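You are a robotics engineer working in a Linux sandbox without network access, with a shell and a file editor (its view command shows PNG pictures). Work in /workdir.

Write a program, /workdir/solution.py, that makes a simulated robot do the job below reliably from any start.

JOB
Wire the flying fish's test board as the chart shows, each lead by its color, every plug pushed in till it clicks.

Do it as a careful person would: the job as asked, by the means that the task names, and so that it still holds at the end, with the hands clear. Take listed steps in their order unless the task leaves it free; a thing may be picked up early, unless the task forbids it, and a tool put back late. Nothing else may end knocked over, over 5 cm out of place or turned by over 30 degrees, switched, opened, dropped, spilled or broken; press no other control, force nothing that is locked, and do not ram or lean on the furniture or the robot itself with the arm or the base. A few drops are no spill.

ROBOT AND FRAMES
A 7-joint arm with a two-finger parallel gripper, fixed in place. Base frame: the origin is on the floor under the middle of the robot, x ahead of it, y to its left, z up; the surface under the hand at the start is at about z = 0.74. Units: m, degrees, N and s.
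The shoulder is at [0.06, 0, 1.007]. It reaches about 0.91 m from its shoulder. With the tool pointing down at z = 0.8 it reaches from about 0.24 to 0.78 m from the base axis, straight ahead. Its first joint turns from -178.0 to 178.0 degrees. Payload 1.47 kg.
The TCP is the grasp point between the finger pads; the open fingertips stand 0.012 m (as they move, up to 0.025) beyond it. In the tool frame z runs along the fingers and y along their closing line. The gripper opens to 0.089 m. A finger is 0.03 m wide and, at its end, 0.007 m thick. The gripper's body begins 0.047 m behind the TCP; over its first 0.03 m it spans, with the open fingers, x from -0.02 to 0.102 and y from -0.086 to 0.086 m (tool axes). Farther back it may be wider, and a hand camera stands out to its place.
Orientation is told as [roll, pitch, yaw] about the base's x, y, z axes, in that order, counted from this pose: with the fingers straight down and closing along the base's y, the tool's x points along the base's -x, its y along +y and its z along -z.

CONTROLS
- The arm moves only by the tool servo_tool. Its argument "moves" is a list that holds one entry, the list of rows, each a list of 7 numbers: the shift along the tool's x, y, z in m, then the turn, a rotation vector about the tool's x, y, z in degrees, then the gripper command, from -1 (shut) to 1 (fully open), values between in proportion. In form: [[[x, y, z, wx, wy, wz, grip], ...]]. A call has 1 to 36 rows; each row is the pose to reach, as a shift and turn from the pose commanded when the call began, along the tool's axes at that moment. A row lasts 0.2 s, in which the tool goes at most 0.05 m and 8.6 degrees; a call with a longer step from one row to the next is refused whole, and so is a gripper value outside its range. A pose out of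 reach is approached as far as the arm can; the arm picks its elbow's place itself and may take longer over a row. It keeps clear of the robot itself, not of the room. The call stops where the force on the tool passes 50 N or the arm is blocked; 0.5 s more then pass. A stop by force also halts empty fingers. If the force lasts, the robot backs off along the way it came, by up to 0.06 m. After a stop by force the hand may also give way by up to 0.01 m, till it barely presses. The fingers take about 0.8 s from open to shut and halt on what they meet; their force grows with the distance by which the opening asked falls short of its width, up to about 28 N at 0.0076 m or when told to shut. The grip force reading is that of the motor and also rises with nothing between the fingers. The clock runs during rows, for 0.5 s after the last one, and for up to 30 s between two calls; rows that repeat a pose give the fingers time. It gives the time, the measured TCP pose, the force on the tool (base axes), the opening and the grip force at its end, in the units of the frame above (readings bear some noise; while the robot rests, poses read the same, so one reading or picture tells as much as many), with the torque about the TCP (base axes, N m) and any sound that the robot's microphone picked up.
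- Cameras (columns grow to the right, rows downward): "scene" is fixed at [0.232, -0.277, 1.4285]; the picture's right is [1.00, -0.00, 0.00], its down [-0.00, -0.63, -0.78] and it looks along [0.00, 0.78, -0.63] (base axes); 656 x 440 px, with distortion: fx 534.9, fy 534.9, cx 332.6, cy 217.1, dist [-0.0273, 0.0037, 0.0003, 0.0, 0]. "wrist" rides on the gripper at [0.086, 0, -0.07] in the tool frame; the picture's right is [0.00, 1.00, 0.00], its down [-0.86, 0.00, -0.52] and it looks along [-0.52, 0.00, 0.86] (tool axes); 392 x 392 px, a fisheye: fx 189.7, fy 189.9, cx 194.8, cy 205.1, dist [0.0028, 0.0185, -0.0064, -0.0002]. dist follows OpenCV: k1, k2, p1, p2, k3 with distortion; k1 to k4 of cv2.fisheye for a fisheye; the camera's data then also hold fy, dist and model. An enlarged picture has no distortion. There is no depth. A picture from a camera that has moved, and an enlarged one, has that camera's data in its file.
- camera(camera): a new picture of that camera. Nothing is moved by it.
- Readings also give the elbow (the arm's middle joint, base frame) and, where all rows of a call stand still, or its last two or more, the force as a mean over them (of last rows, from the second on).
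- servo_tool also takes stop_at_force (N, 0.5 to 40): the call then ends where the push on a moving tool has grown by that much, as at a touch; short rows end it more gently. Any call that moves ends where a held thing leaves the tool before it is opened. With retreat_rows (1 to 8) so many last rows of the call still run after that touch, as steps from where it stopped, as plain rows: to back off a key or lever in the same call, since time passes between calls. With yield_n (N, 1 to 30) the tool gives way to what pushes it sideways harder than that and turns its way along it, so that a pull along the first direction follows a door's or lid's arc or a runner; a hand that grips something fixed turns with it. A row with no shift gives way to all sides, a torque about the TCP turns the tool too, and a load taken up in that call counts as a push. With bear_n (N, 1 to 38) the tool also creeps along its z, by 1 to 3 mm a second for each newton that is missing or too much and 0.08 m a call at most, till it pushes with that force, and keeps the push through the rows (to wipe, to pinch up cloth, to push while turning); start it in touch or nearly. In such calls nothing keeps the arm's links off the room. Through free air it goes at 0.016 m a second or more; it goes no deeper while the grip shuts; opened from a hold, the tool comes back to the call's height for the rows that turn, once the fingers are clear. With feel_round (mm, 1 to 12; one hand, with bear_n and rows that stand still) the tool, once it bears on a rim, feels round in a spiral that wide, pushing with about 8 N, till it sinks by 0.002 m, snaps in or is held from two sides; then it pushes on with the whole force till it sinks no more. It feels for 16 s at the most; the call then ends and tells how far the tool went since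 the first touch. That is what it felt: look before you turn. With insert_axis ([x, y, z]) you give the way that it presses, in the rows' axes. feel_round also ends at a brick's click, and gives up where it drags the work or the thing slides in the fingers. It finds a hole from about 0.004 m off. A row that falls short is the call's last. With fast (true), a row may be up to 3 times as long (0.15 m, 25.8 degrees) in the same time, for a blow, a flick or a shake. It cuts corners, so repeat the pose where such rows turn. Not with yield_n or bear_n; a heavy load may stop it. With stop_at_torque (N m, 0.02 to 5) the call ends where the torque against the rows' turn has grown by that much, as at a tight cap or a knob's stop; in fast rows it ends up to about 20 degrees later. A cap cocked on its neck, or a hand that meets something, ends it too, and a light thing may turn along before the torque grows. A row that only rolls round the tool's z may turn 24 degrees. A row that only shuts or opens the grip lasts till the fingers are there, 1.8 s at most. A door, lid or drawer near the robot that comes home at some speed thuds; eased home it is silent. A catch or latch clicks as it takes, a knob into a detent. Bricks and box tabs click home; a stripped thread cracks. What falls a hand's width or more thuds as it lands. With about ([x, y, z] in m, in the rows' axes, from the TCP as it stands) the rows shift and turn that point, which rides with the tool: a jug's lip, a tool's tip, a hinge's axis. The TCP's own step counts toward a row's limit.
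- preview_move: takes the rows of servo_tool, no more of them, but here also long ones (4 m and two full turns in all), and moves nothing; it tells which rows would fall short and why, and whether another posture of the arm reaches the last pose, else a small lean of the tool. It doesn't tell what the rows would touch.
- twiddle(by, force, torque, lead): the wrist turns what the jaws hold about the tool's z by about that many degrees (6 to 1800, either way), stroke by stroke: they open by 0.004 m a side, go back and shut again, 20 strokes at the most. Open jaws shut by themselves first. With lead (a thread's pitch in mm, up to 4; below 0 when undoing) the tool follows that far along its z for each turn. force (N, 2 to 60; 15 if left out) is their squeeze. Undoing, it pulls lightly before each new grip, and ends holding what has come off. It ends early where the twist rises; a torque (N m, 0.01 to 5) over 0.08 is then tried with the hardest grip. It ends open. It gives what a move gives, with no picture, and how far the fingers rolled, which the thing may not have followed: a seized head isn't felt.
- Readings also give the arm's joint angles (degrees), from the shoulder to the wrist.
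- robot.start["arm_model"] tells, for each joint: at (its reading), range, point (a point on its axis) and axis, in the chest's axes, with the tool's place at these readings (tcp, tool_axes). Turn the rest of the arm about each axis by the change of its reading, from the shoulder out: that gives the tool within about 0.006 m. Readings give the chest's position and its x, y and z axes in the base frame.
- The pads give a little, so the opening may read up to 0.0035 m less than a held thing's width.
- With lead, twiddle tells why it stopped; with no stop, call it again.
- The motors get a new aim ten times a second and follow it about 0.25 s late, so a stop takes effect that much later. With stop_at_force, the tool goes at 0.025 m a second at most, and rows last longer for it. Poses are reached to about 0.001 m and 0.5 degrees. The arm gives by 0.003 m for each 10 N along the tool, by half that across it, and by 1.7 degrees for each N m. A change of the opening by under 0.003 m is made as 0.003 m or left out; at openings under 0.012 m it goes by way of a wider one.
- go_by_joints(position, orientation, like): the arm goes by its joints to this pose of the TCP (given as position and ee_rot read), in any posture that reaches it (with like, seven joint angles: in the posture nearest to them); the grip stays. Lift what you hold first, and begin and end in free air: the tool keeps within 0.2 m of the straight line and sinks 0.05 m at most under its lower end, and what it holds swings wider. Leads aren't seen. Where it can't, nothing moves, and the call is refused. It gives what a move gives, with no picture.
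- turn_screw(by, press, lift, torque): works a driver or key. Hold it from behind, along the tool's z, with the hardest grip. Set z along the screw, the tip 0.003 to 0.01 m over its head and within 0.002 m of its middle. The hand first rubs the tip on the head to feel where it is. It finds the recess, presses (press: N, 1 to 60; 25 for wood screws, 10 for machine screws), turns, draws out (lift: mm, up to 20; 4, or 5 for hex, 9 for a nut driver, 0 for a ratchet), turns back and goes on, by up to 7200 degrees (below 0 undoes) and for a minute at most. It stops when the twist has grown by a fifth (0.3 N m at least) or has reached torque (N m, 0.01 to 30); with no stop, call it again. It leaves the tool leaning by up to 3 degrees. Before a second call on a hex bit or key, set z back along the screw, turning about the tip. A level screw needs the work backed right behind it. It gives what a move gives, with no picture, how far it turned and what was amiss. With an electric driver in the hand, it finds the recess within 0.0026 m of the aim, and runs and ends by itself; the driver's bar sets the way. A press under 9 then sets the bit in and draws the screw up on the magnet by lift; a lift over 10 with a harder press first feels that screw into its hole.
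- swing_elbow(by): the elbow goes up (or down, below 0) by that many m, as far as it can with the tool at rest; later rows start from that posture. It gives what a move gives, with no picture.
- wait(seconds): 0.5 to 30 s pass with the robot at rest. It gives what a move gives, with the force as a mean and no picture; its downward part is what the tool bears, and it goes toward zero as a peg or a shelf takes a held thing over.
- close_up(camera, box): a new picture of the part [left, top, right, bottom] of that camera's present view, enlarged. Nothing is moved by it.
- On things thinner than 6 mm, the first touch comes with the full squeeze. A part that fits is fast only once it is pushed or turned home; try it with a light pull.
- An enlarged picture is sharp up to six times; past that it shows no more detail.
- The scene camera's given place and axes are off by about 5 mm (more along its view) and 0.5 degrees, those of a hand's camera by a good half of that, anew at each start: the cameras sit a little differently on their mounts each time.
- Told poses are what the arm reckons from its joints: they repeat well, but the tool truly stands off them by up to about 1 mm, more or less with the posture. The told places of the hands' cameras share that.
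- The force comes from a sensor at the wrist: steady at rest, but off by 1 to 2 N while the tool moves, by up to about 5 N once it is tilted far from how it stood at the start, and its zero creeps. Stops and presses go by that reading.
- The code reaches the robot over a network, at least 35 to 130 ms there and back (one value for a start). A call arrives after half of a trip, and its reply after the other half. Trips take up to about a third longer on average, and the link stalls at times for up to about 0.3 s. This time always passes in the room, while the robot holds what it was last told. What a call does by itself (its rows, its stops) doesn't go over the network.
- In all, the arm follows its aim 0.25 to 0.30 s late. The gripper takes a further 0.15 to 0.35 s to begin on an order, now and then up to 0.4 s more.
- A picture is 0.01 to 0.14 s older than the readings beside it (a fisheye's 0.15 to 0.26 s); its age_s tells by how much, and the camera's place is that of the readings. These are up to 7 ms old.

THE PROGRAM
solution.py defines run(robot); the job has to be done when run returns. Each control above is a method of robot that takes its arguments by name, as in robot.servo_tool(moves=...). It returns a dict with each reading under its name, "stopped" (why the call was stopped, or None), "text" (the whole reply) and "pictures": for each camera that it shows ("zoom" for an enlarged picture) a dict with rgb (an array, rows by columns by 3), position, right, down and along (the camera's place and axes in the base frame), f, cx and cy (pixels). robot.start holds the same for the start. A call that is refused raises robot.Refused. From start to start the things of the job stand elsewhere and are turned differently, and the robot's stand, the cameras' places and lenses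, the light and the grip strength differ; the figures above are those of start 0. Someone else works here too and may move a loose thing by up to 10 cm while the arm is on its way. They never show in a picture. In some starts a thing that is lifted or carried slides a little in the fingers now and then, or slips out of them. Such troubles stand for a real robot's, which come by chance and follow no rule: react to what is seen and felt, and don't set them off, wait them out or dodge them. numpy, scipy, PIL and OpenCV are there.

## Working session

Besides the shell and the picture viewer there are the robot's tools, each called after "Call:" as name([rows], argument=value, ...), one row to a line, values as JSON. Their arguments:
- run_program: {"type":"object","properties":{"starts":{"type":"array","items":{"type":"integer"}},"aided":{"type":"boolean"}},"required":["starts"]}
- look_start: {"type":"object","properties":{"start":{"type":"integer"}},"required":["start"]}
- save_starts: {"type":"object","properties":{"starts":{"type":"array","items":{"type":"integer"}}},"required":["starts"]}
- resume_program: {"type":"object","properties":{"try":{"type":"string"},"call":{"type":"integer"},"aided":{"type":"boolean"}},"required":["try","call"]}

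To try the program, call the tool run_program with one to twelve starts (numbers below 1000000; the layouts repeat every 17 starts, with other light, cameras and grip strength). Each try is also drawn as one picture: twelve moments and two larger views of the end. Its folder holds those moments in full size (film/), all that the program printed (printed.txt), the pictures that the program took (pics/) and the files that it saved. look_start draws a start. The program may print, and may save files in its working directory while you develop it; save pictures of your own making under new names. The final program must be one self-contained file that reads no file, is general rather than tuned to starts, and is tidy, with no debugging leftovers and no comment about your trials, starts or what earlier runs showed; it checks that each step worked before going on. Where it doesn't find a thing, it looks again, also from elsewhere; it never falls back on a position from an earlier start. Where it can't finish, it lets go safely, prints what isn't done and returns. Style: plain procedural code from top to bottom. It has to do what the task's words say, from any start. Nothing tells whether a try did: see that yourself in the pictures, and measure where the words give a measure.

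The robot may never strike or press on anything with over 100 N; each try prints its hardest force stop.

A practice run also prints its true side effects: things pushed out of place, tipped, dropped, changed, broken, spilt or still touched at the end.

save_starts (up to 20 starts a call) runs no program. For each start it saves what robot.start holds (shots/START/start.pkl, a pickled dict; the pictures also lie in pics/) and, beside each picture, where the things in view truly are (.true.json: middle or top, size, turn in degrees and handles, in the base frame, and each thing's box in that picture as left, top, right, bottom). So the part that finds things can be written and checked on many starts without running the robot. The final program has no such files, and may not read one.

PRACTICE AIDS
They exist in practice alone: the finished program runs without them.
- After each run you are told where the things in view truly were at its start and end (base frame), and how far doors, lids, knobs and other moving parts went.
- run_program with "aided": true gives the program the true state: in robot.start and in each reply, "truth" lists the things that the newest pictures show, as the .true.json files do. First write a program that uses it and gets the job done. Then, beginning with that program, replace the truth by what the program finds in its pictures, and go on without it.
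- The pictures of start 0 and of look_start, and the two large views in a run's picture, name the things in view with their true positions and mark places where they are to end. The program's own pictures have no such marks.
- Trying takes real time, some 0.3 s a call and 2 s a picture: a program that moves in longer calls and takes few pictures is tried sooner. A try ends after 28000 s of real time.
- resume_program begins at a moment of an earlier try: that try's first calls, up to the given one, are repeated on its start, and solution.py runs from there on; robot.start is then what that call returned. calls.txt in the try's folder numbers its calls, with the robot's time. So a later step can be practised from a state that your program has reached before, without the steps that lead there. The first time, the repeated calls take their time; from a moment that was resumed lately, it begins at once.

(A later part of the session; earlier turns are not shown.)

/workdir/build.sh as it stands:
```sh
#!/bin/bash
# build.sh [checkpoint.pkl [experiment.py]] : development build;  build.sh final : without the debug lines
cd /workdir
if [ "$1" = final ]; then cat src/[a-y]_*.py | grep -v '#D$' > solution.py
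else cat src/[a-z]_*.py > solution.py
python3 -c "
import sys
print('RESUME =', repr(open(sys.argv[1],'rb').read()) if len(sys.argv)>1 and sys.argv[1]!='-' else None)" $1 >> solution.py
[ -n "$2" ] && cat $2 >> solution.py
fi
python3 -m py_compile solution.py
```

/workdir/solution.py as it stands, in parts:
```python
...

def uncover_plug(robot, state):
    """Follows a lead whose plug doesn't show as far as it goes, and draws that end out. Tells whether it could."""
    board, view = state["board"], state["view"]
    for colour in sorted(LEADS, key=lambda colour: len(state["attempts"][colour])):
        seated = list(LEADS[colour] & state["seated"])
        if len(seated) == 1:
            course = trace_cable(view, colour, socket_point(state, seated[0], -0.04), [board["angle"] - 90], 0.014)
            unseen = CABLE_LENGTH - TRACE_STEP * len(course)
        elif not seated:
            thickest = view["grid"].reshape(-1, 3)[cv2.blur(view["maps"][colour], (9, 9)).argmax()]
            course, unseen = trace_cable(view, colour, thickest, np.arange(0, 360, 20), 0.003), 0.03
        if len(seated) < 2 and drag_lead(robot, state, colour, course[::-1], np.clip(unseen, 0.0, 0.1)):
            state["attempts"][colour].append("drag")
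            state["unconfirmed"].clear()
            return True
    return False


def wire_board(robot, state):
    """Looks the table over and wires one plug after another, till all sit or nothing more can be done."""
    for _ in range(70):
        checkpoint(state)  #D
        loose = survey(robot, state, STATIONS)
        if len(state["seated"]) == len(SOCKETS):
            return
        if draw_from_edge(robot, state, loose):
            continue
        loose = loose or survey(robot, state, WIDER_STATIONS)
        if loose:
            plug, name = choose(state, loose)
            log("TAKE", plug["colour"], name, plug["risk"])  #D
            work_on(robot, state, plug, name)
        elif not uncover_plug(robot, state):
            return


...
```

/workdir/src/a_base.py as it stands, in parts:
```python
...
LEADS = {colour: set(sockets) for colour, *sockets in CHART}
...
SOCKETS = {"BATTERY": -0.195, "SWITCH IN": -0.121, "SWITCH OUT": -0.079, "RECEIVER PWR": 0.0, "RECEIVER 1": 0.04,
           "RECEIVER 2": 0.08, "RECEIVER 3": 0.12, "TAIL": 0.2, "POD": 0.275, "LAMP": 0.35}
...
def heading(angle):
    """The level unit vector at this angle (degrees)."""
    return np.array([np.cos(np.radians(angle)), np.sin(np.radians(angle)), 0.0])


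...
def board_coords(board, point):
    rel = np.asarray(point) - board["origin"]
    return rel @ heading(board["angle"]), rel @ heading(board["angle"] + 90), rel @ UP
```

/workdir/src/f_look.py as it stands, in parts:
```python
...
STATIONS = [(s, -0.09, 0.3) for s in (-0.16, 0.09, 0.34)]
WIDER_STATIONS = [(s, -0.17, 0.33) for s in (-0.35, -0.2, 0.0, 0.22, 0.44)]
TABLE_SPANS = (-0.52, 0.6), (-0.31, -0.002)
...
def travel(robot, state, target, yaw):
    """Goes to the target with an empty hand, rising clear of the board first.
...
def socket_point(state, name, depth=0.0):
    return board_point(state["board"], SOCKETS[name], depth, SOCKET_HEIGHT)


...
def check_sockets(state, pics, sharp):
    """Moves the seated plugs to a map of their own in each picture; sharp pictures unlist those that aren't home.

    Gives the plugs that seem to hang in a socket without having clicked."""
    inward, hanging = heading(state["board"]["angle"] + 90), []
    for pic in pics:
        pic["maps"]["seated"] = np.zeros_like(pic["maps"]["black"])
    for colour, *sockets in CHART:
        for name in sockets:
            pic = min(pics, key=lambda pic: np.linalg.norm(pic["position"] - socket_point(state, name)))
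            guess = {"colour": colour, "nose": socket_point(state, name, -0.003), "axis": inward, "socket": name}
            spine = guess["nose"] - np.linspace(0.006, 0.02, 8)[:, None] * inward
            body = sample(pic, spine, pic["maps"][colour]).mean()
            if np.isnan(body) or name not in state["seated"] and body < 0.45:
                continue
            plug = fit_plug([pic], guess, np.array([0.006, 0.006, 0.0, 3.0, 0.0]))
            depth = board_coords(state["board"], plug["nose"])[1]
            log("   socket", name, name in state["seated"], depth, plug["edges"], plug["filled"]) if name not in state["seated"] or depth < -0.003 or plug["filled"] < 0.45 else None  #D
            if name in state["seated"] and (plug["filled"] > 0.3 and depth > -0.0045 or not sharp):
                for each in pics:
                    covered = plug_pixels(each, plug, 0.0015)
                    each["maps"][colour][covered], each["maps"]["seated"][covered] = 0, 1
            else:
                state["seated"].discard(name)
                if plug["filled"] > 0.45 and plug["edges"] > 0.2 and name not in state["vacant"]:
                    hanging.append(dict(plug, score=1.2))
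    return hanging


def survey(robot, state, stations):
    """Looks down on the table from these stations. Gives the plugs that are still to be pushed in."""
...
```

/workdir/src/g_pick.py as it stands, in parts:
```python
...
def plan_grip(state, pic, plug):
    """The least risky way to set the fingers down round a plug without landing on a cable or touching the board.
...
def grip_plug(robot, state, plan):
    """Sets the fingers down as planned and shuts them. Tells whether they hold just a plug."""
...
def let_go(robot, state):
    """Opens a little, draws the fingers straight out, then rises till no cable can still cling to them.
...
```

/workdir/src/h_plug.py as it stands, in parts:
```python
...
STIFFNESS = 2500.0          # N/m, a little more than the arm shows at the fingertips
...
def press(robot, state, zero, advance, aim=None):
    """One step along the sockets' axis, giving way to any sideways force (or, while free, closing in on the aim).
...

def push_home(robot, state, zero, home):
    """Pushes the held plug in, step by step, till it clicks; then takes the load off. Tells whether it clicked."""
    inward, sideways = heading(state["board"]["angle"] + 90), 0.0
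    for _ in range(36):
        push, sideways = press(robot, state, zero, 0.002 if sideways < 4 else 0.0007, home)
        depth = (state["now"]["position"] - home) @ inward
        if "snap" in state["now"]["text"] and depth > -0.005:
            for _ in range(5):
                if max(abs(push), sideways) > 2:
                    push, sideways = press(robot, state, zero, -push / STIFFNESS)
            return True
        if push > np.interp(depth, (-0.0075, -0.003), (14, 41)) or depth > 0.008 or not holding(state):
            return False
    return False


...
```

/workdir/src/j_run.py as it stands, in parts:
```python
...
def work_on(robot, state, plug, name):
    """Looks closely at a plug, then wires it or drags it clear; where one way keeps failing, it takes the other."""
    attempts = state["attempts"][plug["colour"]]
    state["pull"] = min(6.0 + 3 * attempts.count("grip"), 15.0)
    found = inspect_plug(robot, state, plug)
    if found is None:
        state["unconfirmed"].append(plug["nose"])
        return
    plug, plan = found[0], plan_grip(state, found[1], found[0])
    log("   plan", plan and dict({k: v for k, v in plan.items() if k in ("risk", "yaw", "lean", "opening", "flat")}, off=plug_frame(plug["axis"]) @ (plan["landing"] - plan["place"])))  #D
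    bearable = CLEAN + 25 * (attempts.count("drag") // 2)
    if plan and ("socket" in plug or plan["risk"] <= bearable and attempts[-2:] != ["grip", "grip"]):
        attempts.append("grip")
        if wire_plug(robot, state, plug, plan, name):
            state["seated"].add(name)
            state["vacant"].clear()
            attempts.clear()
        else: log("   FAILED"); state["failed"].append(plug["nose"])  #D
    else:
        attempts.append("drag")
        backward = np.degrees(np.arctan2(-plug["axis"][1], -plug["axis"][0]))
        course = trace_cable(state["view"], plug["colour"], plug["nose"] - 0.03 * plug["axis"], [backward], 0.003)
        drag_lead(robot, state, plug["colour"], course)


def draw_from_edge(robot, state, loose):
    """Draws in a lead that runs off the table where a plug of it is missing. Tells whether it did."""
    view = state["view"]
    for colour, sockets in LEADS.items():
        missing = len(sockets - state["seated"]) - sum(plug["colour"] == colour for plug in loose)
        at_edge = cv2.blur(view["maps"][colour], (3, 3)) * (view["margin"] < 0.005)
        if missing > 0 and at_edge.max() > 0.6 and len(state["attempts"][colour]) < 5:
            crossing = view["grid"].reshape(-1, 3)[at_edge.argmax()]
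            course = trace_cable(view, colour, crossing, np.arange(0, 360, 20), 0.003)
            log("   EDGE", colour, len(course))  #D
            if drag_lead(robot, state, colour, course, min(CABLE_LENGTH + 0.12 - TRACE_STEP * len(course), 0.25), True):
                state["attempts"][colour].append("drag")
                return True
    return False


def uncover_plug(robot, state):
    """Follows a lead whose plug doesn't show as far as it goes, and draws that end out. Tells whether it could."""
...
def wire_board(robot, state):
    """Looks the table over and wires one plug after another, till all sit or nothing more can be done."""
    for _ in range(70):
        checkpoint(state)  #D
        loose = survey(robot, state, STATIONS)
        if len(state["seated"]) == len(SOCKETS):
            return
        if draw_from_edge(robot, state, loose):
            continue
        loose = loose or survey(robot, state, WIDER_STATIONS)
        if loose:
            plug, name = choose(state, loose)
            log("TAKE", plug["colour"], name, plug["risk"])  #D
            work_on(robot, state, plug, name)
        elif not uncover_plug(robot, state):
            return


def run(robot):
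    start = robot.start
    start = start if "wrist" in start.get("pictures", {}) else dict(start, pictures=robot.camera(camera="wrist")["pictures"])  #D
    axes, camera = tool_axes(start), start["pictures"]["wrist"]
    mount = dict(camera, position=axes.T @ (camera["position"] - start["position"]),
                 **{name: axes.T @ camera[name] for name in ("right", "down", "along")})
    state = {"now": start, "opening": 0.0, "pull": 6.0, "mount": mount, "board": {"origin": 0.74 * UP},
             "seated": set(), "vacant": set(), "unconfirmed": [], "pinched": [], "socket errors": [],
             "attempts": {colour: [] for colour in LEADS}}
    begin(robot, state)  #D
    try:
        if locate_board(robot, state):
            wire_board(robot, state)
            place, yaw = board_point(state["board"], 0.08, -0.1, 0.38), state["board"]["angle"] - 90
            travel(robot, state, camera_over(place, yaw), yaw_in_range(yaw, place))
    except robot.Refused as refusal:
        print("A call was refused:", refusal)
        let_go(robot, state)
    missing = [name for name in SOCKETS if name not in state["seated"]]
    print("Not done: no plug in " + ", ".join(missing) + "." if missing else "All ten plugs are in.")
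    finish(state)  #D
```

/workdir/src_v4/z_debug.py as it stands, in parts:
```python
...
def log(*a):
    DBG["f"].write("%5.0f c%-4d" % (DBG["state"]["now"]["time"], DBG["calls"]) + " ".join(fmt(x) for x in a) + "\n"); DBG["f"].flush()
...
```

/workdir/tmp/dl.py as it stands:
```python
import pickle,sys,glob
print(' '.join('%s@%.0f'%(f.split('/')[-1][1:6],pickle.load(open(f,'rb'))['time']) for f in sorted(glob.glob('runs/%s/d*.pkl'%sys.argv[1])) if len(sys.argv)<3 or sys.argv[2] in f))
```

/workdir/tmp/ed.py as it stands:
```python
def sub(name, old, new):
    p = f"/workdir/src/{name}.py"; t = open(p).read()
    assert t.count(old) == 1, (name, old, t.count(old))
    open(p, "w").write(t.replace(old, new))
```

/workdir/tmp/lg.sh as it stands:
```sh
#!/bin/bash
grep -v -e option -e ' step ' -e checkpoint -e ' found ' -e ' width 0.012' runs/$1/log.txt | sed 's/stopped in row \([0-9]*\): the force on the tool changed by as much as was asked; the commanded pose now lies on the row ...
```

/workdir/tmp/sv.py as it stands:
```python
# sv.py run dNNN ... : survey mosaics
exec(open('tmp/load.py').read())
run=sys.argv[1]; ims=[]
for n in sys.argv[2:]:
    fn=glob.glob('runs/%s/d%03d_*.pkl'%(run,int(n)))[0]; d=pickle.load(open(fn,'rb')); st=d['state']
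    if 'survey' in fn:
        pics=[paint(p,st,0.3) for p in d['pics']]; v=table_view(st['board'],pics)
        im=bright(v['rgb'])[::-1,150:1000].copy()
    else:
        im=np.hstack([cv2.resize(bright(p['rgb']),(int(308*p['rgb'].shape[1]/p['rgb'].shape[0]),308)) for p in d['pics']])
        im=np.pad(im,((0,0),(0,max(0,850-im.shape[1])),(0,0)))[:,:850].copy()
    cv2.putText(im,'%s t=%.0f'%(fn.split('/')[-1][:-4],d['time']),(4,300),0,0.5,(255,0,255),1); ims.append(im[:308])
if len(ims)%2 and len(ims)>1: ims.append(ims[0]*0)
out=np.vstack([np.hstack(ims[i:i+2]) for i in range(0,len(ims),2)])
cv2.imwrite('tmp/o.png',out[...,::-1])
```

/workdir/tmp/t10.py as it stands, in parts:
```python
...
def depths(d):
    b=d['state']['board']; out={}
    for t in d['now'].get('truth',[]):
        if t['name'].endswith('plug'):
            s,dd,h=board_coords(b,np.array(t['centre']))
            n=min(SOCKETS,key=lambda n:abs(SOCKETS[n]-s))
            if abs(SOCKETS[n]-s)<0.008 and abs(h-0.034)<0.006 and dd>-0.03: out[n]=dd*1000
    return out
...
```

```bash
cd /workdir && python3 - <<'E'
exec(open('/workdir/tmp/ed.py').read())
sub("f_look", "WIDER_STATIONS = [(s, -0.17, 0.33) for s in (-0.35, -0.2, 0.0, 0.22, 0.44)]",
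              "WIDER_STATIONS = [(s, -0.12, 0.32) for s in (-0.35, -0.2, 0.0, 0.22, 0.44)]")
sub("f_look", '''depth > -0.0045 or not sharp):
''', '''depth > -0.0045 or not sharp):
                state["depths"][name] += [depth] * sharp
''')
sub("f_look", '''    Gives the plugs that seem to hang in a socket without having clicked."""''',
 '''    Notes how deep each one sits. Gives the plugs that seem to hang in a socket without having clicked."""''')
sub("h_plug", '''def push_home(robot, state, zero, home):
    """Pushes the held plug in, step by step, till it clicks; then takes the load off. Tells whether it clicked."""
''', '''def ease_off(robot, state, zero):
    """Gives way till the held plug bears no load."""
    inward = heading(state["board"]["angle"] + 90)
    for _ in range(6):
        force = state["now"]["ft_force"] - zero
        if np.linalg.norm(force) > 2.5:
            press(robot, state, zero, force @ inward / STIFFNESS)


def push_home(robot, state, zero, home):
    """Pushes the held plug in, step by step, till it clicks; then takes the load off. Tells whether it clicked."""
''')
sub("h_plug", '''            for _ in range(5):
                if max(abs(push), sideways) > 2:
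                    push, sideways = press(robot, state, zero, -push / STIFFNESS)
            return True
''', '''            ease_off(robot, state, zero)
            return True
''')
sub("h_plug", '''    for _ in range(5):
        if abs(push) > 3:
            push, _ = press(robot, state, zero, -push / STIFFNESS)
''', '''    ease_off(robot, state, zero)
''')
sub("j_run", '''def draw_from_edge(''', '''def push_again(robot, state, name):
    """Grips a seated plug where it sits and pushes it in as far as it goes."""
    colour, inward = next(colour for colour in LEADS if name in LEADS[colour]), heading(state["board"]["angle"] + 90)
    plug = {"colour": colour, "nose": socket_point(state, name, -0.002), "axis": inward, "socket": name}
    plan = plan_grip(dict(state, seated=state["seated"] - {name}), state["view"], plug)
    log("PUSH AGAIN", name, state["depths"][name], plan)  #D
    state["pushed again"].add(name)
    if plan:
        zero = np.array(travel(robot, state, plan["landing"], plan["yaw"])["ft_force"])
        if grip_plug(robot, state, plan) and not push_home(robot, state, zero, plan["place"] + 0.002 * inward):
            ease_off(robot, state, zero)
        let_go(robot, state)


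def draw_from_edge(''')
sub("j_run", '''        state["unconfirmed"].append(plug["nose"])
        return
''', '''        state["unconfirmed"].append(plug["nose"])
        return
    state["unconfirmed"].clear()
''')
sub("j_run", '''    """Looks the table over and wires one plug after another, till all sit or nothing more can be done."""''',
'''    """Looks the table over and wires one plug after another, till all sit or nothing more can be done.

    A plug that a tug on its cable has drawn out a little is pushed home again at the end."""''')
sub("j_run", '''        if len(state["seated"]) == len(SOCKETS):
            return
''', '''        if len(state["seated"]) == len(SOCKETS):
            crept = [name for name, depths in state["depths"].items() if depths and name not in state["pushed again"]
                     and depths[-1] < max(depths[0], -0.001) - 0.0011]
            if not crept:
                return
            push_again(robot, state, crept[0])
            continue
''')
sub("j_run", '''             "attempts": {colour: [] for colour in LEADS}}''',
'''             "pushed again": set(), "depths": {name: [] for name in SOCKETS},
             "attempts": {colour: [] for colour in LEADS}}''')
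E
./build.sh runs/024_start38/cp723.pkl
```

```text
(no output)
```

Call:
resume_program(try="024_start38", call=723, aided=true)

```text
start 38: the program ran to its end; ended at 1537 s after 117 calls; force stops 0; side effects: none; picture: runs/029_start38/film.png
truly, at the start (base frame, m): red lead middle [0.221, 0.491, 0.743]; red plug middle [0.306, 0.422, 0.746], turned -103.0 degrees; red plug middle [0.318, 0.474, 0.746], turned -103.0 degrees; black lead middle [0.341, 0.445, 0.743]; black plug middle [0.25, 0.503, 0.746], turned 39.0 degrees; black plug middle [0.292, 0.537, 0.746], turned 39.0 degrees; yellow lead middle [0.643, 0.238, 0.743]; yellow plug middle [0.543, 0.274, 0.746], turned 55.0 degrees; yellow plug middle [0.574, 0.319, 0.746], turned 55.0 degrees; blue lead middle [0.366, 0.38, 0.753]; blue plug middle [0.348, 0.351, 0.746], turned -167.0 degrees; blue plug middle [0.4, 0.364, 0.746], turned -167.0 degrees; green lead middle [0.612, 0.312, 0.743]; green plug middle [0.657, 0.222, 0.746], turned -147.0 degrees; green plug middle [0.703, 0.251, 0.746], turned -147.0 degrees
truly, at the end (base frame, m): red lead middle [0.277, 0.564, 0.757]; red plug middle [0.386, 0.592, 0.774], turned -45.0 degrees; red plug middle [0.333, 0.644, 0.774], turned -45.0 degrees; black lead middle [0.379, 0.458, 0.756]; black plug middle [0.415, 0.562, 0.774], turned -45.0 degrees; black plug middle [0.471, 0.506, 0.774], turned -45.0 degrees; yellow lead middle [0.516, 0.361, 0.768]; yellow plug middle [0.5, 0.479, 0.774], turned -45.0 degrees; yellow plug middle [0.665, 0.313, 0.774], turned -47.0 degrees; blue lead middle [0.508, 0.367, 0.794]; blue plug middle [0.528, 0.45, 0.774], turned -45.0 degrees; blue plug middle [0.613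, 0.365, 0.774], turned -45.0 degrees; green lead middle [0.579, 0.281, 0.756]; green plug middle [0.718, 0.259, 0.774], turned -45.0 degrees; green plug middle [0.556, 0.422, 0.774], turned -44.0 degrees
All ten plugs are in.
failed attempts 5 drags 10
```

```bash
cd /workdir && bash tmp/lg.sh 029_start38 170 | grep -v -e ' swung ' | sed 's/ err \[.*//; s/lean:\[0 0 0\], //; s/flat:True, //'; sed -n '/PUSH AGAIN/,$p' runs/029_start38/log.txt | grep -e step -e width | cut -c1-110; sed -n '/lay out/,/CLICK/p' runs/029_start38/log.txt | grep step | cut -c1-110
```

```text
c730 socket RECEIVER 1 True -0.0037 0.2698 1.
c730 TAKE blue TAIL 9.9
c734 fit blue [0.1829 -0.1624 0.0064] [0.0159 -0.999 0.0287] [0.4211 0.2292]
c734 plan {risk:11.6, yaw:-269.1, opening:0.0220, off:[0.0180 -0 -0.0005]}
c738 down [0.0001 0 0.0010] True [0.1 -0.3 0.700] 0.0004
c740 slid [-0.0010 -0.0001 -0.0006] False [0.2 -0.3 0.1]
c745 in hand [6.8 0.836 21.7] tip 0.0588 filled 0.995 edges 0.3183 gap -1.430
c749 lay out [0.0802 -0.1183 0.3483] [1.300 -0.1 -2.8] [0.3300 -0.1500 0.0450]
c751 put down at [0.3300 -0.1500 0.0060]
c758 FAILED
c764 TAKE blue TAIL 0
c768 fit blue [0.3275 -0.1343 0.0079] [0.990 -0.1321 -0.0586] [0.3764 0.2342]
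c768 plan {risk:0, yaw:-187.6, opening:0.0220, off:[0 0 0]}
c772 down [-0.0003 0.0003 0.0010] True [0.3 -0.5 1.] 0.0004
c776 in hand [20.8 1.002 20.4] tip -4.7 edges 0.4231 gap -1.901
c793 CLICK TAIL [0.898 -0.1998 -0.800]
c803 socket RECEIVER 1 True -0.0038 0.2592 1.
c803 PUSH AGAIN RECEIVER 1 [-0.0037 -0.0029 -0.0038] {risk:0, yaw:-135.0, opening:0.0220, place:[0.4935 0.4725 0.792], landing:[0.4935 0.4725 0.792], oversh
 1496 c809    width 0.0127 [-0.1000 -0.5000 0.6000]
 1497 c810       step 2.0 [40.0 -22.9 52.4] [-0.3579 -5.4 0.6000] None
 1498 c811       step 2.0 [39.9 -22.9 52.5] [-0.2914 -10.7 2.7] None
 1498 c812       step 2.0 [39.7 -22.4 52.8] [0.1309 -13.3 3.8] None
 1499 c813       step 2.0 [39.6 -20.2 52.8] [-0.1520 -13.3 1.200] None
 1500 c814       step 2.0 [39.6 -19.5 52.8] [0.5545 -14.1 1.600] None
 1501 c815       step 2.0 [39.7 -19.5 52.9] [-0.2278 -19.7 2.7] None
 1502 c816       step 2.0 [39.7 -19.4 53.0] [-0.2321 -25.2 3.5] None
 1502 c817       step 2.0 [39.7 -19.3 53.0] [0.1899 -28.1 3.4] None
 1503 c818       step 2.0 [39.7 -19.0 53.0] [0.3292 -30.8 2.4] None
 1504 c819       step 2.0 [39.6 -18.6 52.8] [0.2553 -34.8 2.2] None
 1505 c820       step 2.0 [39.5 -17.9 52.6] [0.6779 -36.9 2.9] None
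 1506 c821       step 2.0 [39.8 -17.5 52.7] [0.3237 -37.7 1.200] None
 1507 c822       step 2.0 [39.6 -16.4 52.3] [0.0395 -39.4 1.900] None
 1508 c823       step 2.0 [39.6 -16.3 52.3] [0.3191 -43.5 5.4] None
 1508 c824       step -17.4 [40.0 -17.2 52.9] [-1.131 0.991 -21.9] None
 1509 c825       step 0.3963 [39.7 -17.1 53.7] [-0.859 -13.0 -7.9] None
 1510 c826       step -5.2 [39.8 -17.3 53.3] [-0.4964 -1.767 -8.8] None
 1511 c827       step -0.707 [39.7 -17.4 53.2] [-0.0750 -5.4 -0.2000] None
 1512 c828       step -2.2 [39.8 -17.2 53.1] [-0.1393 2.7 -0.4000] None
 1513 c829       step 1.075 [39.7 -17.1 53.1] [0.4238 -0.5660 1.800] None
 1452 c779       step 2.0 [199.4 -33.0 52.5] [-0.0707 0.0708 0.0000] None
 1453 c780       step 2.0 [199.7 -31.1 51.7] [-0.1421 -0.848 -0.900] None
 1454 c781       step 2.0 [199.9 -30.1 51.9] [-0.6397 -4.2 1.100] None
 1454 c782       step 2.0 [199.7 -29.6 52.1] [-0.0754 -5.9 1.100] None
 1455 c783       step 2.0 [199.7 -28.4 51.9] [-0.4321 -9.9 2.4] None
 1456 c784       step 2.0 [199.8 -28.2 52.0] [-0.4330 -11.0 1.700] None
 1457 c785       step 2.0 [199.6 -27.7 52.3] [-1.072 -14.6 2.0] None
 1458 c786       step 2.0 [199.7 -27.0 52.4] [-1.216 -17.7 2.9] None
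 1459 c787       step 2.0 [200.0 -26.4 52.5] [-0.865 -20.4 2.8] None
 1459 c788       step 2.0 [199.9 -23.8 52.6] [0.1267 -18.5 1.000] None
 1460 c789       step 2.0 [199.8 -21.9 52.5] [0.1982 -17.6 -0.4000] snap
 1461 c790       step -7.0 [199.8 -22.2 52.2] [2.5 0.2102 -7.1] None
 1462 c791       step 0.0841 [199.8 -22.2 52.1] [1.624 -2.6 -4.3] None
 1463 c792       step -1.047 [199.9 -22.3 52.0] [0.6342 -2.8 -3.2] None
 1464 c793       step -1.103 [199.9 -22.6 51.8] [0.3530 -0.6367 -1.500] None
```

```bash
cd /workdir && python3 - <<'E'
exec(open('/workdir/tmp/ed.py').read())
sub("h_plug", '''    for _ in range(6):
        force = state["now"]["ft_force"] - zero
        if np.linalg.norm(force) > 2.5:
            press(robot, state, zero, force @ inward / STIFFNESS)
''', '''    for _ in range(10):
        force = state["now"]["ft_force"] - zero
        if np.linalg.norm(force) > 2.5:
            press(robot, state, zero, np.clip(force @ inward / STIFFNESS, -0.004, 0.004))
''')
E
./build.sh runs/024_start38/cp615.pkl
```

```text
(no output)
```

Call:
resume_program(try="024_start38", call=615, aided=true)

```text
start 38: the program ran to its end; ended at 1568 s after 235 calls; force stops 0; side effects: none; picture: runs/030_start38/film.png
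truly, at the start (base frame, m): red lead middle [0.221, 0.491, 0.743]; red plug middle [0.306, 0.422, 0.746], turned -103.0 degrees; red plug middle [0.318, 0.474, 0.746], turned -103.0 degrees; black lead middle [0.341, 0.445, 0.743]; black plug middle [0.25, 0.503, 0.746], turned 39.0 degrees; black plug middle [0.292, 0.537, 0.746], turned 39.0 degrees; yellow lead middle [0.643, 0.238, 0.743]; yellow plug middle [0.543, 0.274, 0.746], turned 55.0 degrees; yellow plug middle [0.574, 0.319, 0.746], turned 55.0 degrees; blue lead middle [0.366, 0.38, 0.753]; blue plug middle [0.348, 0.351, 0.746], turned -167.0 degrees; blue plug middle [0.4, 0.364, 0.746], turned -167.0 degrees; green lead middle [0.612, 0.312, 0.743]; green plug middle [0.657, 0.222, 0.746], turned -147.0 degrees; green plug middle [0.703, 0.251, 0.746], turned -147.0 degrees
truly, at the end (base frame, m): red lead middle [0.277, 0.564, 0.757]; red plug middle [0.386, 0.592, 0.774], turned -45.0 degrees; red plug middle [0.333, 0.644, 0.774], turned -45.0 degrees; black lead middle [0.379, 0.457, 0.756]; black plug middle [0.415, 0.562, 0.774], turned -45.0 degrees; black plug middle [0.471, 0.506, 0.774], turned -45.0 degrees; yellow lead middle [0.516, 0.362, 0.766]; yellow plug middle [0.499, 0.478, 0.773], turned -45.0 degrees; yellow plug middle [0.665, 0.313, 0.774], turned -47.0 degrees; blue lead middle [0.524, 0.372, 0.765]; blue plug middle [0.613, 0.365, 0.774], turned -46.0 degrees; blue plug middle [0.528, 0.45, 0.774], turned -45.0 degrees; green lead middle [0.579, 0.281, 0.756]; green plug middle [0.718, 0.259, 0.774], turned -45.0 degrees; green plug middle [0.556, 0.422, 0.774], turned -44.0 degrees
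All ten plugs are in.
failed attempts 4 drags 11
```

```bash
cd /workdir && bash tmp/lg.sh 030_start38 130 | grep -v -e ' swung ' -e 'RECEIVER 1 True' -e ' down ' | sed 's/ err \[.*//; s/lean:\[0 0 0\], //; s/flat:True, //'; sed -n '/PUSH AGAIN/,$p' runs/030_start38/log.txt | grep -e step | tail -11 | cut -c1-100; python3 tmp/sv.py 030_start38 $(python3 tmp/dl.py 030_start38 survey | tr ' ' '\n' | cut -c1-3 | head -6)
```

```text
c622 TAKE blue RECEIVER 2 11.5
c626 fit blue [0.1709 -0.1446 0.0064] [0.6947 0.719 -0.0138] [0.4361 0.2498]
c626 plan {risk:13.2, yaw:-134.0, opening:0.0195, off:[0.0240 -0.0013 0.0003]}
c632 slid [0.0001 -0.0003 -0.0002] False [0.2 -0.900 0.4]
c636 in hand [12.0 0.985 22.4] tip -2.9 edges 0.3798 gap -1.265
c641 lay out [0.0800 -0.1195 0.4301] [0.2 -0.900 -0.1] [0.3303 -0.1500 0.0450]
c651 FAILED
c657 TAKE blue TAIL 11.3
c661 fit blue [0.3443 -0.1508 0.0068] [0.6431 -0.765 -0.0256] [0.4216 0.2498]
c661 plan {risk:11.0, yaw:-230.0, opening:0.0220, off:[0.0180 -0 0.0005]}
c661 drag blue [0.3196 -0.1748] to [0.0300 -0.1800] {opening:0.0180, length:0.1360, cost:0.5916} 81
c667 pinched 0.0021
c680 TAKE blue TAIL 6.6
c684 fit blue [0.0994 -0.1587 0.0056] [0.3503 -0.936 -0.0178] [0.4317 0.2412]
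c684 plan {risk:6.0, yaw:-249.5, opening:0.0220, off:[0.0060 -0 0.0001]}
c690 slid [0.0006 -0 -0.0005] False [0.1 -0.5 0]
c691 width 0.0133 [0.2 -0.5 -0.1]
c695 in hand [21.3 1.296 18.8] tip 0.708 edges 0.4653 gap 1.020
c712 CLICK TAIL [1.122 -0.3816 -0.2825]
c722 TAKE blue RECEIVER 2 35.0
c726 fit blue [0.0384 -0.1193 0.0083] [-0.2096 0.953 -0.2172] [0.3802 0.2583]
c726 plan {risk:53.3, yaw:-77.6, lean:[0 -12.5 0], opening:0.0225, flat:False, off:[0 0.0028 0]}
c726 drag blue [0.0925 -0.1631] to [0.1800 -0.1800] {opening:0.0180, length:0.0480, cost:0.1362} 61
c732 pinched 0.0029
c745 TAKE blue RECEIVER 2 8.2
c749 fit blue [0.1601 -0.1600 0.0063] [0.1255 0.936 -0.3286] [0.4400 0.2691]
c749 plan {risk:35.8, yaw:-97.6, lean:[0 -19.2 0], opening:0.0250, flat:False, off:[0 0.0015 0]}
c749 drag blue [0.1981 -0.1817] to [0.2700 -0.1800] {opening:0.0180, length:0.0240, cost:0.6589} 11
c755 pinched 0.0029
c768 TAKE blue RECEIVER 2 7.2
c772 fit blue [0.2378 -0.1738 0.0062] [-0.5806 0.759 -0.2953] [0.3865 0.2425]
c772 plan {risk:13.3, yaw:-52.6, lean:[0 -17.2 0], opening:0.0220, flat:False, off:[0 0 0]}
c781 in hand [20.4 1.054 19.9] tip -0.3260 edges 0.4552 gap -0.4858
c799 CLICK RECEIVER 2 [0.743 -0.4137 -0.4613]
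c809 PUSH AGAIN RECEIVER 1 [-0.0037 -0.0033 -0.0037 -0.0037 -0.0036 -0.0037 -0.0034] {risk:0, yaw:-135.0, opening:0.
 1533 c828       step 2.0 [39.5 -17.7 53.4] [0.4653 -37.4 0.900] None
 1534 c829       step 2.0 [39.6 -17.0 53.3] [-0.0316 -39.9 1.300] None
 1535 c830       step 2.0 [39.6 -16.6 53.3] [-0.0343 -43.3 2.1] None
 1536 c831       step -4.0 [39.6 -16.6 53.3] [-0.0264 -33.4 -2.2] None
 1536 c832       step -4.0 [39.5 -16.8 53.1] [-0.3706 -21.6 -5.5] None
 1537 c833       step -4.0 [39.5 -17.1 52.9] [0.0598 -13.8 -5.9] None
 1538 c834       step -4.0 [39.4 -17.3 52.6] [0.0658 -6.2 -6.0] None
 1539 c835       step -2.5 [39.4 -17.5 52.4] [-0.0025 -3.1 -5.9] None
 1540 c836       step -1.245 [39.4 -17.6 52.3] [0.6331 -4.2 -2.7] None
 1541 c837       step -1.669 [39.4 -17.8 52.2] [0.4929 -2.6 -3.3] None
 1542 c838       step -1.047 [39.4 -17.9 52.1] [0.2837 1.131 -1.500] None
```

View /workdir/tmp/o.png

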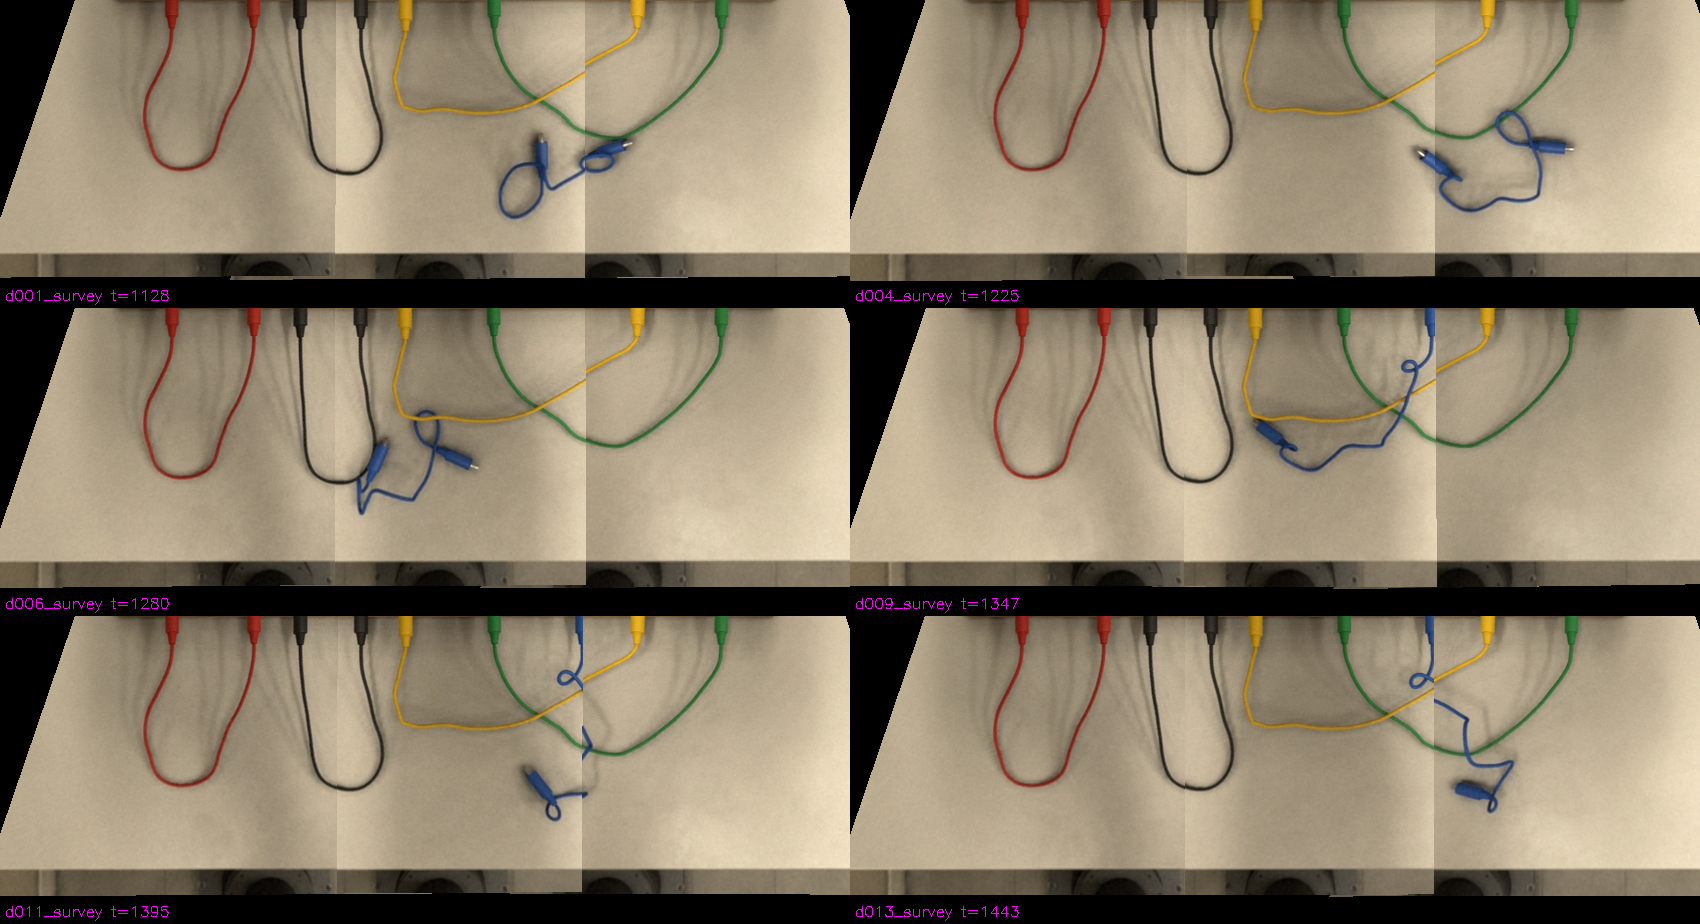

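```bash
cd /workdir && cat > tmp/x4.py <<'E'

def wire_board(robot, state):
    loose = survey(robot, state, WIDER_STATIONS)
    log("wide", [(p["colour"], p["score"], board_coords(state["board"], p["nose"])) for p in loose], len(state["seated"]))
    log("uncover", uncover_plug(robot, state))
    survey(robot, state, STATIONS)
E
./build.sh runs/024_start38/cp723.pkl tmp/x4.py
```

```text
(no output)
```

Call:
resume_program(try="024_start38", call=723, aided=true)

```text
start 38: the program ran to its end; ended at 1370 s after 27 calls; force stops 0; side effects: none; picture: runs/031_start38/film.png
truly, at the start (base frame, m): red lead middle [0.221, 0.491, 0.743]; red plug middle [0.306, 0.422, 0.746], turned -103.0 degrees; red plug middle [0.318, 0.474, 0.746], turned -103.0 degrees; black lead middle [0.341, 0.445, 0.743]; black plug middle [0.25, 0.503, 0.746], turned 39.0 degrees; black plug middle [0.292, 0.537, 0.746], turned 39.0 degrees; yellow lead middle [0.643, 0.238, 0.743]; yellow plug middle [0.543, 0.274, 0.746], turned 55.0 degrees; yellow plug middle [0.574, 0.319, 0.746], turned 55.0 degrees; blue lead middle [0.366, 0.38, 0.753]; blue plug middle [0.348, 0.351, 0.746], turned -167.0 degrees; blue plug middle [0.4, 0.364, 0.746], turned -167.0 degrees; green lead middle [0.612, 0.312, 0.743]; green plug middle [0.657, 0.222, 0.746], turned -147.0 degrees; green plug middle [0.703, 0.251, 0.746], turned -147.0 degrees
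truly, at the end (base frame, m): red lead middle [0.277, 0.564, 0.757]; red plug middle [0.386, 0.592, 0.774], turned -45.0 degrees; red plug middle [0.333, 0.644, 0.774], turned -45.0 degrees; black lead middle [0.379, 0.458, 0.756]; black plug middle [0.415, 0.562, 0.774], turned -45.0 degrees; black plug middle [0.471, 0.506, 0.774], turned -45.0 degrees; yellow lead middle [0.515, 0.36, 0.767]; yellow plug middle [0.497, 0.476, 0.774], turned -45.0 degrees; yellow plug middle [0.665, 0.313, 0.774], turned -47.0 degrees; blue lead middle [0.487, 0.367, 0.765]; blue plug middle [0.528, 0.45, 0.773], turned -48.0 degrees; blue plug middle [0.495, 0.285, 0.747], turned 1.0 degrees; green lead middle [0.579, 0.281, 0.756]; green plug middle [0.718, 0.259, 0.774], turned -45.0 degrees; green plug middle [0.556, 0.422, 0.774], turned -44.0 degrees
Not done: no plug in TAIL.
failed attempts 4 drags 11
```

```bash
cd /workdir && bash tmp/lg.sh 031_start38 150; python3 tmp/sv.py 031_start38 1 2; python3 -c "
import pickle,glob
print([round(p['f']) for p in pickle.load(open(glob.glob('runs/031_start38/d001*')[0],'rb'))['pics']])"
```

```text
c734 wide [[blue 1.337 [0.1836 -0.1626 0.0060]]] 9
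c734 drag blue [0.0634 -0.0628] to [-0.0400 -0.0800] {opening:0.0120, length:0.0640, cost:1.915} 28
c739 down [0.0004 0.0005 0.0056] True [0.3 -0.1 1.400] 0.0005
c743 uncover True
c749 socket RECEIVER 1 True -0.0039 0.2674 1.
[279, 277, 275, 276, 281]
```

View /workdir/tmp/o.png

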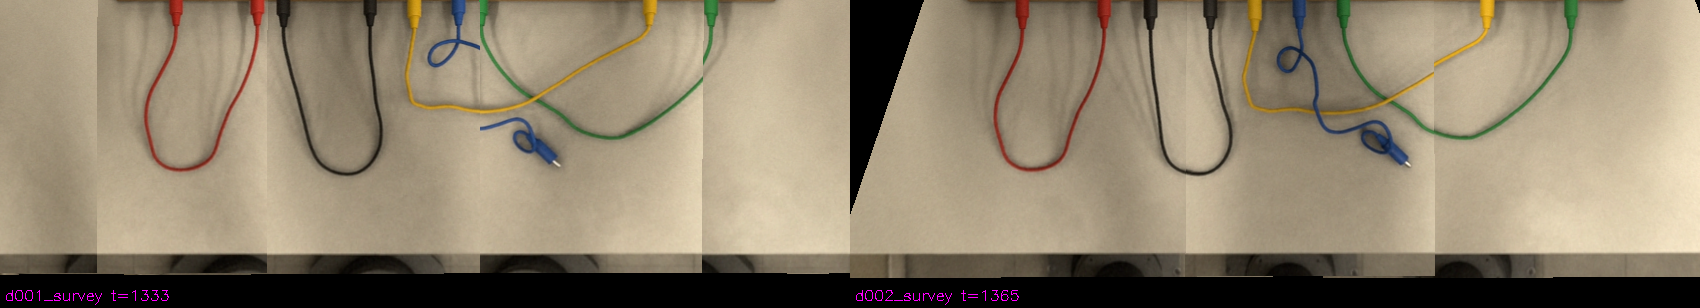

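```bash
cd /workdir && python3 - <<'E'
exec(open('/workdir/tmp/ed.py').read())
sub("j_run", '''def uncover_plug(robot, state):
    """Follows a lead whose plug doesn't show as far as it goes, and draws that end out. Tells whether it could."""
    board, view = state["board"], state["view"]
''', '''def uncover_plug(robot, state, view):
    """Follows a lead whose plug doesn't show as far as it goes, and draws that end out. Tells whether it could."""
    board, state["view"] = state["board"], view
''')
sub("j_run", '''        loose = loose or survey(robot, state, WIDER_STATIONS)
''', '''        first_view = state["view"]
        loose = loose or survey(robot, state, WIDER_STATIONS)
''')
sub("j_run", '''        elif not uncover_plug(robot, state):
''', '''        elif not any(uncover_plug(robot, state, view) for view in (first_view, state["view"])):
''')
E
./build.sh final; cat > tmp/lint.py <<'E'
import ast,builtins,symtable
src=open('/workdir/solution.py').read(); tree=ast.parse(src)
for i,l in enumerate(src.splitlines(),1):
    if len(l)>120 or l.rstrip()!=l: print('long/trailing',i,len(l))
top=set()
for n in tree.body:
    if isinstance(n,ast.FunctionDef): top.add(n.name)
    elif isinstance(n,(ast.Import,ast.ImportFrom)): top|={a.asname or a.name for a in n.names}
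    else: top|={x.id for x in ast.walk(n) if isinstance(x,ast.Name) and isinstance(x.ctx,ast.Store)}
loads={x.id for x in ast.walk(tree) if isinstance(x,ast.Name) and isinstance(x.ctx,ast.Load)}
print('unused top', top-loads)
for f in tree.body:
    if isinstance(f,ast.FunctionDef):
        st={x.id for x in ast.walk(f) if isinstance(x,ast.Name) and isinstance(x.ctx,ast.Store)}|{a.arg for x in ast.walk(f) if isinstance(x,ast.arguments) for a in x.args+([x.vararg] if x.vararg else [])+([x.kwarg] if x.kwarg else [])}|{x.name for x in ast.walk(f) if isinstance(x,(ast.FunctionDef,ast.ExceptHandler)) and x is not f}
        ld={x.id for x in ast.walk(f) if isinstance(x,ast.Name) and isinstance(x.ctx,ast.Load)}
        if st-ld-{'_'}: print(f.name,'unused',st-ld-{'_'})
        if ld-st-top-set(dir(builtins)): print(f.name,'undefined',ld-st-top-set(dir(builtins)))
import re,collections
keys=collections.Counter(re.findall(r'"([a-z ]+)"',src)); print('once:',[k for k,v in keys.items() if v==1])
E
python3 tmp/lint.py; wc solution.py; sed -n '/^CLEAN/,$p' solution.py
```

```text
unused top set()
once: ['model', 'fisheye', 'fy', 'maxiter', 'xyz', 'z', 'joint angles', 'zoom', 'scene', 'snap', 'text', 'cost', ' if missing else ']
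 1196  8448 66382 solution.py
CLEAN = 12.0        # a plug whose grip is riskier than this is dragged clear first


def burial(board, plugs, name):
    """How badly a plug in this socket would bar the way to these loose plugs."""
    s, d, _ = board_coords(board, np.array([waist(plug) for plug in plugs]).reshape(-1, 3))
    return (np.interp(np.abs(s - SOCKETS[name]), (0.04, 0.07), (1, 0)) * np.interp(d, (-0.11, -0.06), (0, 1))).sum()


def choose(state, loose):
    """The plug to take next, and its socket.

    Plugs at the table's edge go first, then uncovered ones, begun leads and plugs near the board. None is seated over
    a loose one if that can wait."""
    board, view, options = state["board"], state["view"], []
    for plug in loose:
        plan = plan_grip(state, view, plug)
        plug["risk"] = min(plan["risk"], 35.0) if plan else 35.0
    for colour, *sockets in CHART:
        free = [name for name in sockets if name not in state["seated"]]
        plugs = [plug for plug in loose if plug["colour"] == colour]
        foreign = [plug for plug in loose if plug["colour"] != colour]
        for plug in plugs:
            s, d, _ = board_coords(board, waist(plug))
            cost = plug["risk"] - 100 * d - 25 * (len(free) == 1) + 8 * len(state["attempts"][colour])
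            cost += 30 * sum(burial(board, foreign, name) for name in free)
            margin = np.nan_to_num(sample(view, waist(plug), view["margin"]), nan=1.0)
            cost -= np.interp(margin, (0.015, 0.025), (90, 0))
            name = min(free, key=lambda name: abs(SOCKETS[name] - s))
            for other in [other for other in plugs if other is not plug and "socket" not in plug]:
                on_left = np.cross(plug["axis"] + other["axis"], plug["nose"] - other["nose"])[2] > 0
                name = free[0 if on_left else 1]
                cost += 0.4 * other["risk"] + 1000 * ("socket" in other)
                near_board = np.interp(board_coords(board, other["nose"])[1], (-0.07, -0.03), (0, 1))
                cost += 50 * max(burial(board, [other], name), near_board)
                cost += 150 * max(0.0, np.linalg.norm(other["nose"] - socket_point(state, name)) - 0.25)
            options.append((cost, len(options), plug, name))
    return min(options)[2:]


def wire_plug(robot, state, plug, plan, name):
    """Takes one plug to its socket. Tells whether it clicked in; the hand ends empty either way."""
    colour, table = plug["colour"], state["board"]["origin"][2]
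    zero = np.array(state["now"]["ft_force"])
    if not grip_plug(robot, state, plan):
        let_go(robot, state)
        return False
    height = waist(plug)[2]
    state["grip depth"] = state["now"]["position"][2] - (height if height > table + 0.0085 else table + PLUG_RADIUS)
    if "socket" in plug:
        home = state["now"]["position"] + socket_point(state, plug["socket"]) - plug["nose"]
        pull_out(robot, state, zero, home)
    if lift_clear(robot, state) and seat_plug(robot, state, colour, name):
        let_go(robot, state)
        return True
    put_down(robot, state, colour)
    return False


def work_on(robot, state, plug, name):
    """Looks closely at a plug, then wires it or drags it clear; where one way keeps failing, it takes the other."""
    attempts = state["attempts"][plug["colour"]]
    state["pull"] = min(6.0 + 3 * attempts.count("grip"), 15.0)
    found = inspect_plug(robot, state, plug)
    if found is None:
        state["unconfirmed"].append(plug["nose"])
        return
    state["unconfirmed"].clear()
    plug, plan = found[0], plan_grip(state, found[1], found[0])
    bearable = CLEAN + 25 * (attempts.count("drag") // 2)
    if plan and ("socket" in plug or plan["risk"] <= bearable and attempts[-2:] != ["grip", "grip"]):
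        attempts.append("grip")
        if wire_plug(robot, state, plug, plan, name):
            state["seated"].add(name)
            state["vacant"].clear()
            attempts.clear()
    else:
        attempts.append("drag")
        backward = np.degrees(np.arctan2(-plug["axis"][1], -plug["axis"][0]))
        course = trace_cable(state["view"], plug["colour"], plug["nose"] - 0.03 * plug["axis"], [backward], 0.003)
        drag_lead(robot, state, plug["colour"], course)


def push_again(robot, state, name):
    """Grips a seated plug where it sits and pushes it in as far as it goes."""
    colour, inward = next(colour for colour in LEADS if name in LEADS[colour]), heading(state["board"]["angle"] + 90)
    plug = {"colour": colour, "nose": socket_point(state, name, -0.002), "axis": inward, "socket": name}
    plan = plan_grip(dict(state, seated=state["seated"] - {name}), state["view"], plug)
    state["pushed again"].add(name)
    if plan:
        zero = np.array(travel(robot, state, plan["landing"], plan["yaw"])["ft_force"])
        if grip_plug(robot, state, plan) and not push_home(robot, state, zero, plan["place"] + 0.002 * inward):
            ease_off(robot, state, zero)
        let_go(robot, state)


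def draw_from_edge(robot, state, loose):
    """Draws in a lead that runs off the table where a plug of it is missing. Tells whether it did."""
    view = state["view"]
    for colour, sockets in LEADS.items():
        missing = len(sockets - state["seated"]) - sum(plug["colour"] == colour for plug in loose)
        at_edge = cv2.blur(view["maps"][colour], (3, 3)) * (view["margin"] < 0.005)
        if missing > 0 and at_edge.max() > 0.6 and len(state["attempts"][colour]) < 5:
            crossing = view["grid"].reshape(-1, 3)[at_edge.argmax()]
            course = trace_cable(view, colour, crossing, np.arange(0, 360, 20), 0.003)
            if drag_lead(robot, state, colour, course, min(CABLE_LENGTH + 0.12 - TRACE_STEP * len(course), 0.25), True):
                state["attempts"][colour].append("drag")
                return True
    return False


def uncover_plug(robot, state, view):
    """Follows a lead whose plug doesn't show as far as it goes, and draws that end out. Tells whether it could."""
    board, state["view"] = state["board"], view
    for colour in sorted(LEADS, key=lambda colour: len(state["attempts"][colour])):
        seated = list(LEADS[colour] & state["seated"])
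        if len(seated) == 1:
            course = trace_cable(view, colour, socket_point(state, seated[0], -0.04), [board["angle"] - 90], 0.014)
            unseen = CABLE_LENGTH - TRACE_STEP * len(course)
        elif not seated:
            thickest = view["grid"].reshape(-1, 3)[cv2.blur(view["maps"][colour], (9, 9)).argmax()]
            course, unseen = trace_cable(view, colour, thickest, np.arange(0, 360, 20), 0.003), 0.03
        if len(seated) < 2 and drag_lead(robot, state, colour, course[::-1], np.clip(unseen, 0.0, 0.1)):
            state["attempts"][colour].append("drag")
            state["unconfirmed"].clear()
            return True
    return False


def wire_board(robot, state):
    """Looks the table over and wires one plug after another, till all sit or nothing more can be done.

    A plug that a tug on its cable has drawn out a little is pushed home again at the end."""
    for _ in range(70):
        loose = survey(robot, state, STATIONS)
        if len(state["seated"]) == len(SOCKETS):
            crept = [name for name, depths in state["depths"].items() if depths and name not in state["pushed again"]
                     and depths[-1] < max(depths[0], -0.001) - 0.0011]
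            if not crept:
                return
            push_again(robot, state, crept[0])
            continue
        if draw_from_edge(robot, state, loose):
            continue
        first_view = state["view"]
        loose = loose or survey(robot, state, WIDER_STATIONS)
        if loose:
            plug, name = choose(state, loose)
            work_on(robot, state, plug, name)
        elif not any(uncover_plug(robot, state, view) for view in (first_view, state["view"])):
            return


def run(robot):
    start = robot.start
    axes, camera = tool_axes(start), start["pictures"]["wrist"]
    mount = dict(camera, position=axes.T @ (camera["position"] - start["position"]),
                 **{name: axes.T @ camera[name] for name in ("right", "down", "along")})
    state = {"now": start, "opening": 0.0, "pull": 6.0, "mount": mount, "board": {"origin": 0.74 * UP},
             "seated": set(), "vacant": set(), "unconfirmed": [], "pinched": [], "socket errors": [],
             "pushed again": set(), "depths": {name: [] for name in SOCKETS},
             "attempts": {colour: [] for colour in LEADS}}
    try:
        if locate_board(robot, state):
            wire_board(robot, state)
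            place, yaw = board_point(state["board"], 0.08, -0.1, 0.38), state["board"]["angle"] - 90
            travel(robot, state, camera_over(place, yaw), yaw_in_range(yaw, place))
    except robot.Refused as refusal:
        print("A call was refused:", refusal)
        let_go(robot, state)
    missing = [name for name in SOCKETS if name not in state["seated"]]
    print("Not done: no plug in " + ", ".join(missing) + "." if missing else "All ten plugs are in.")
```

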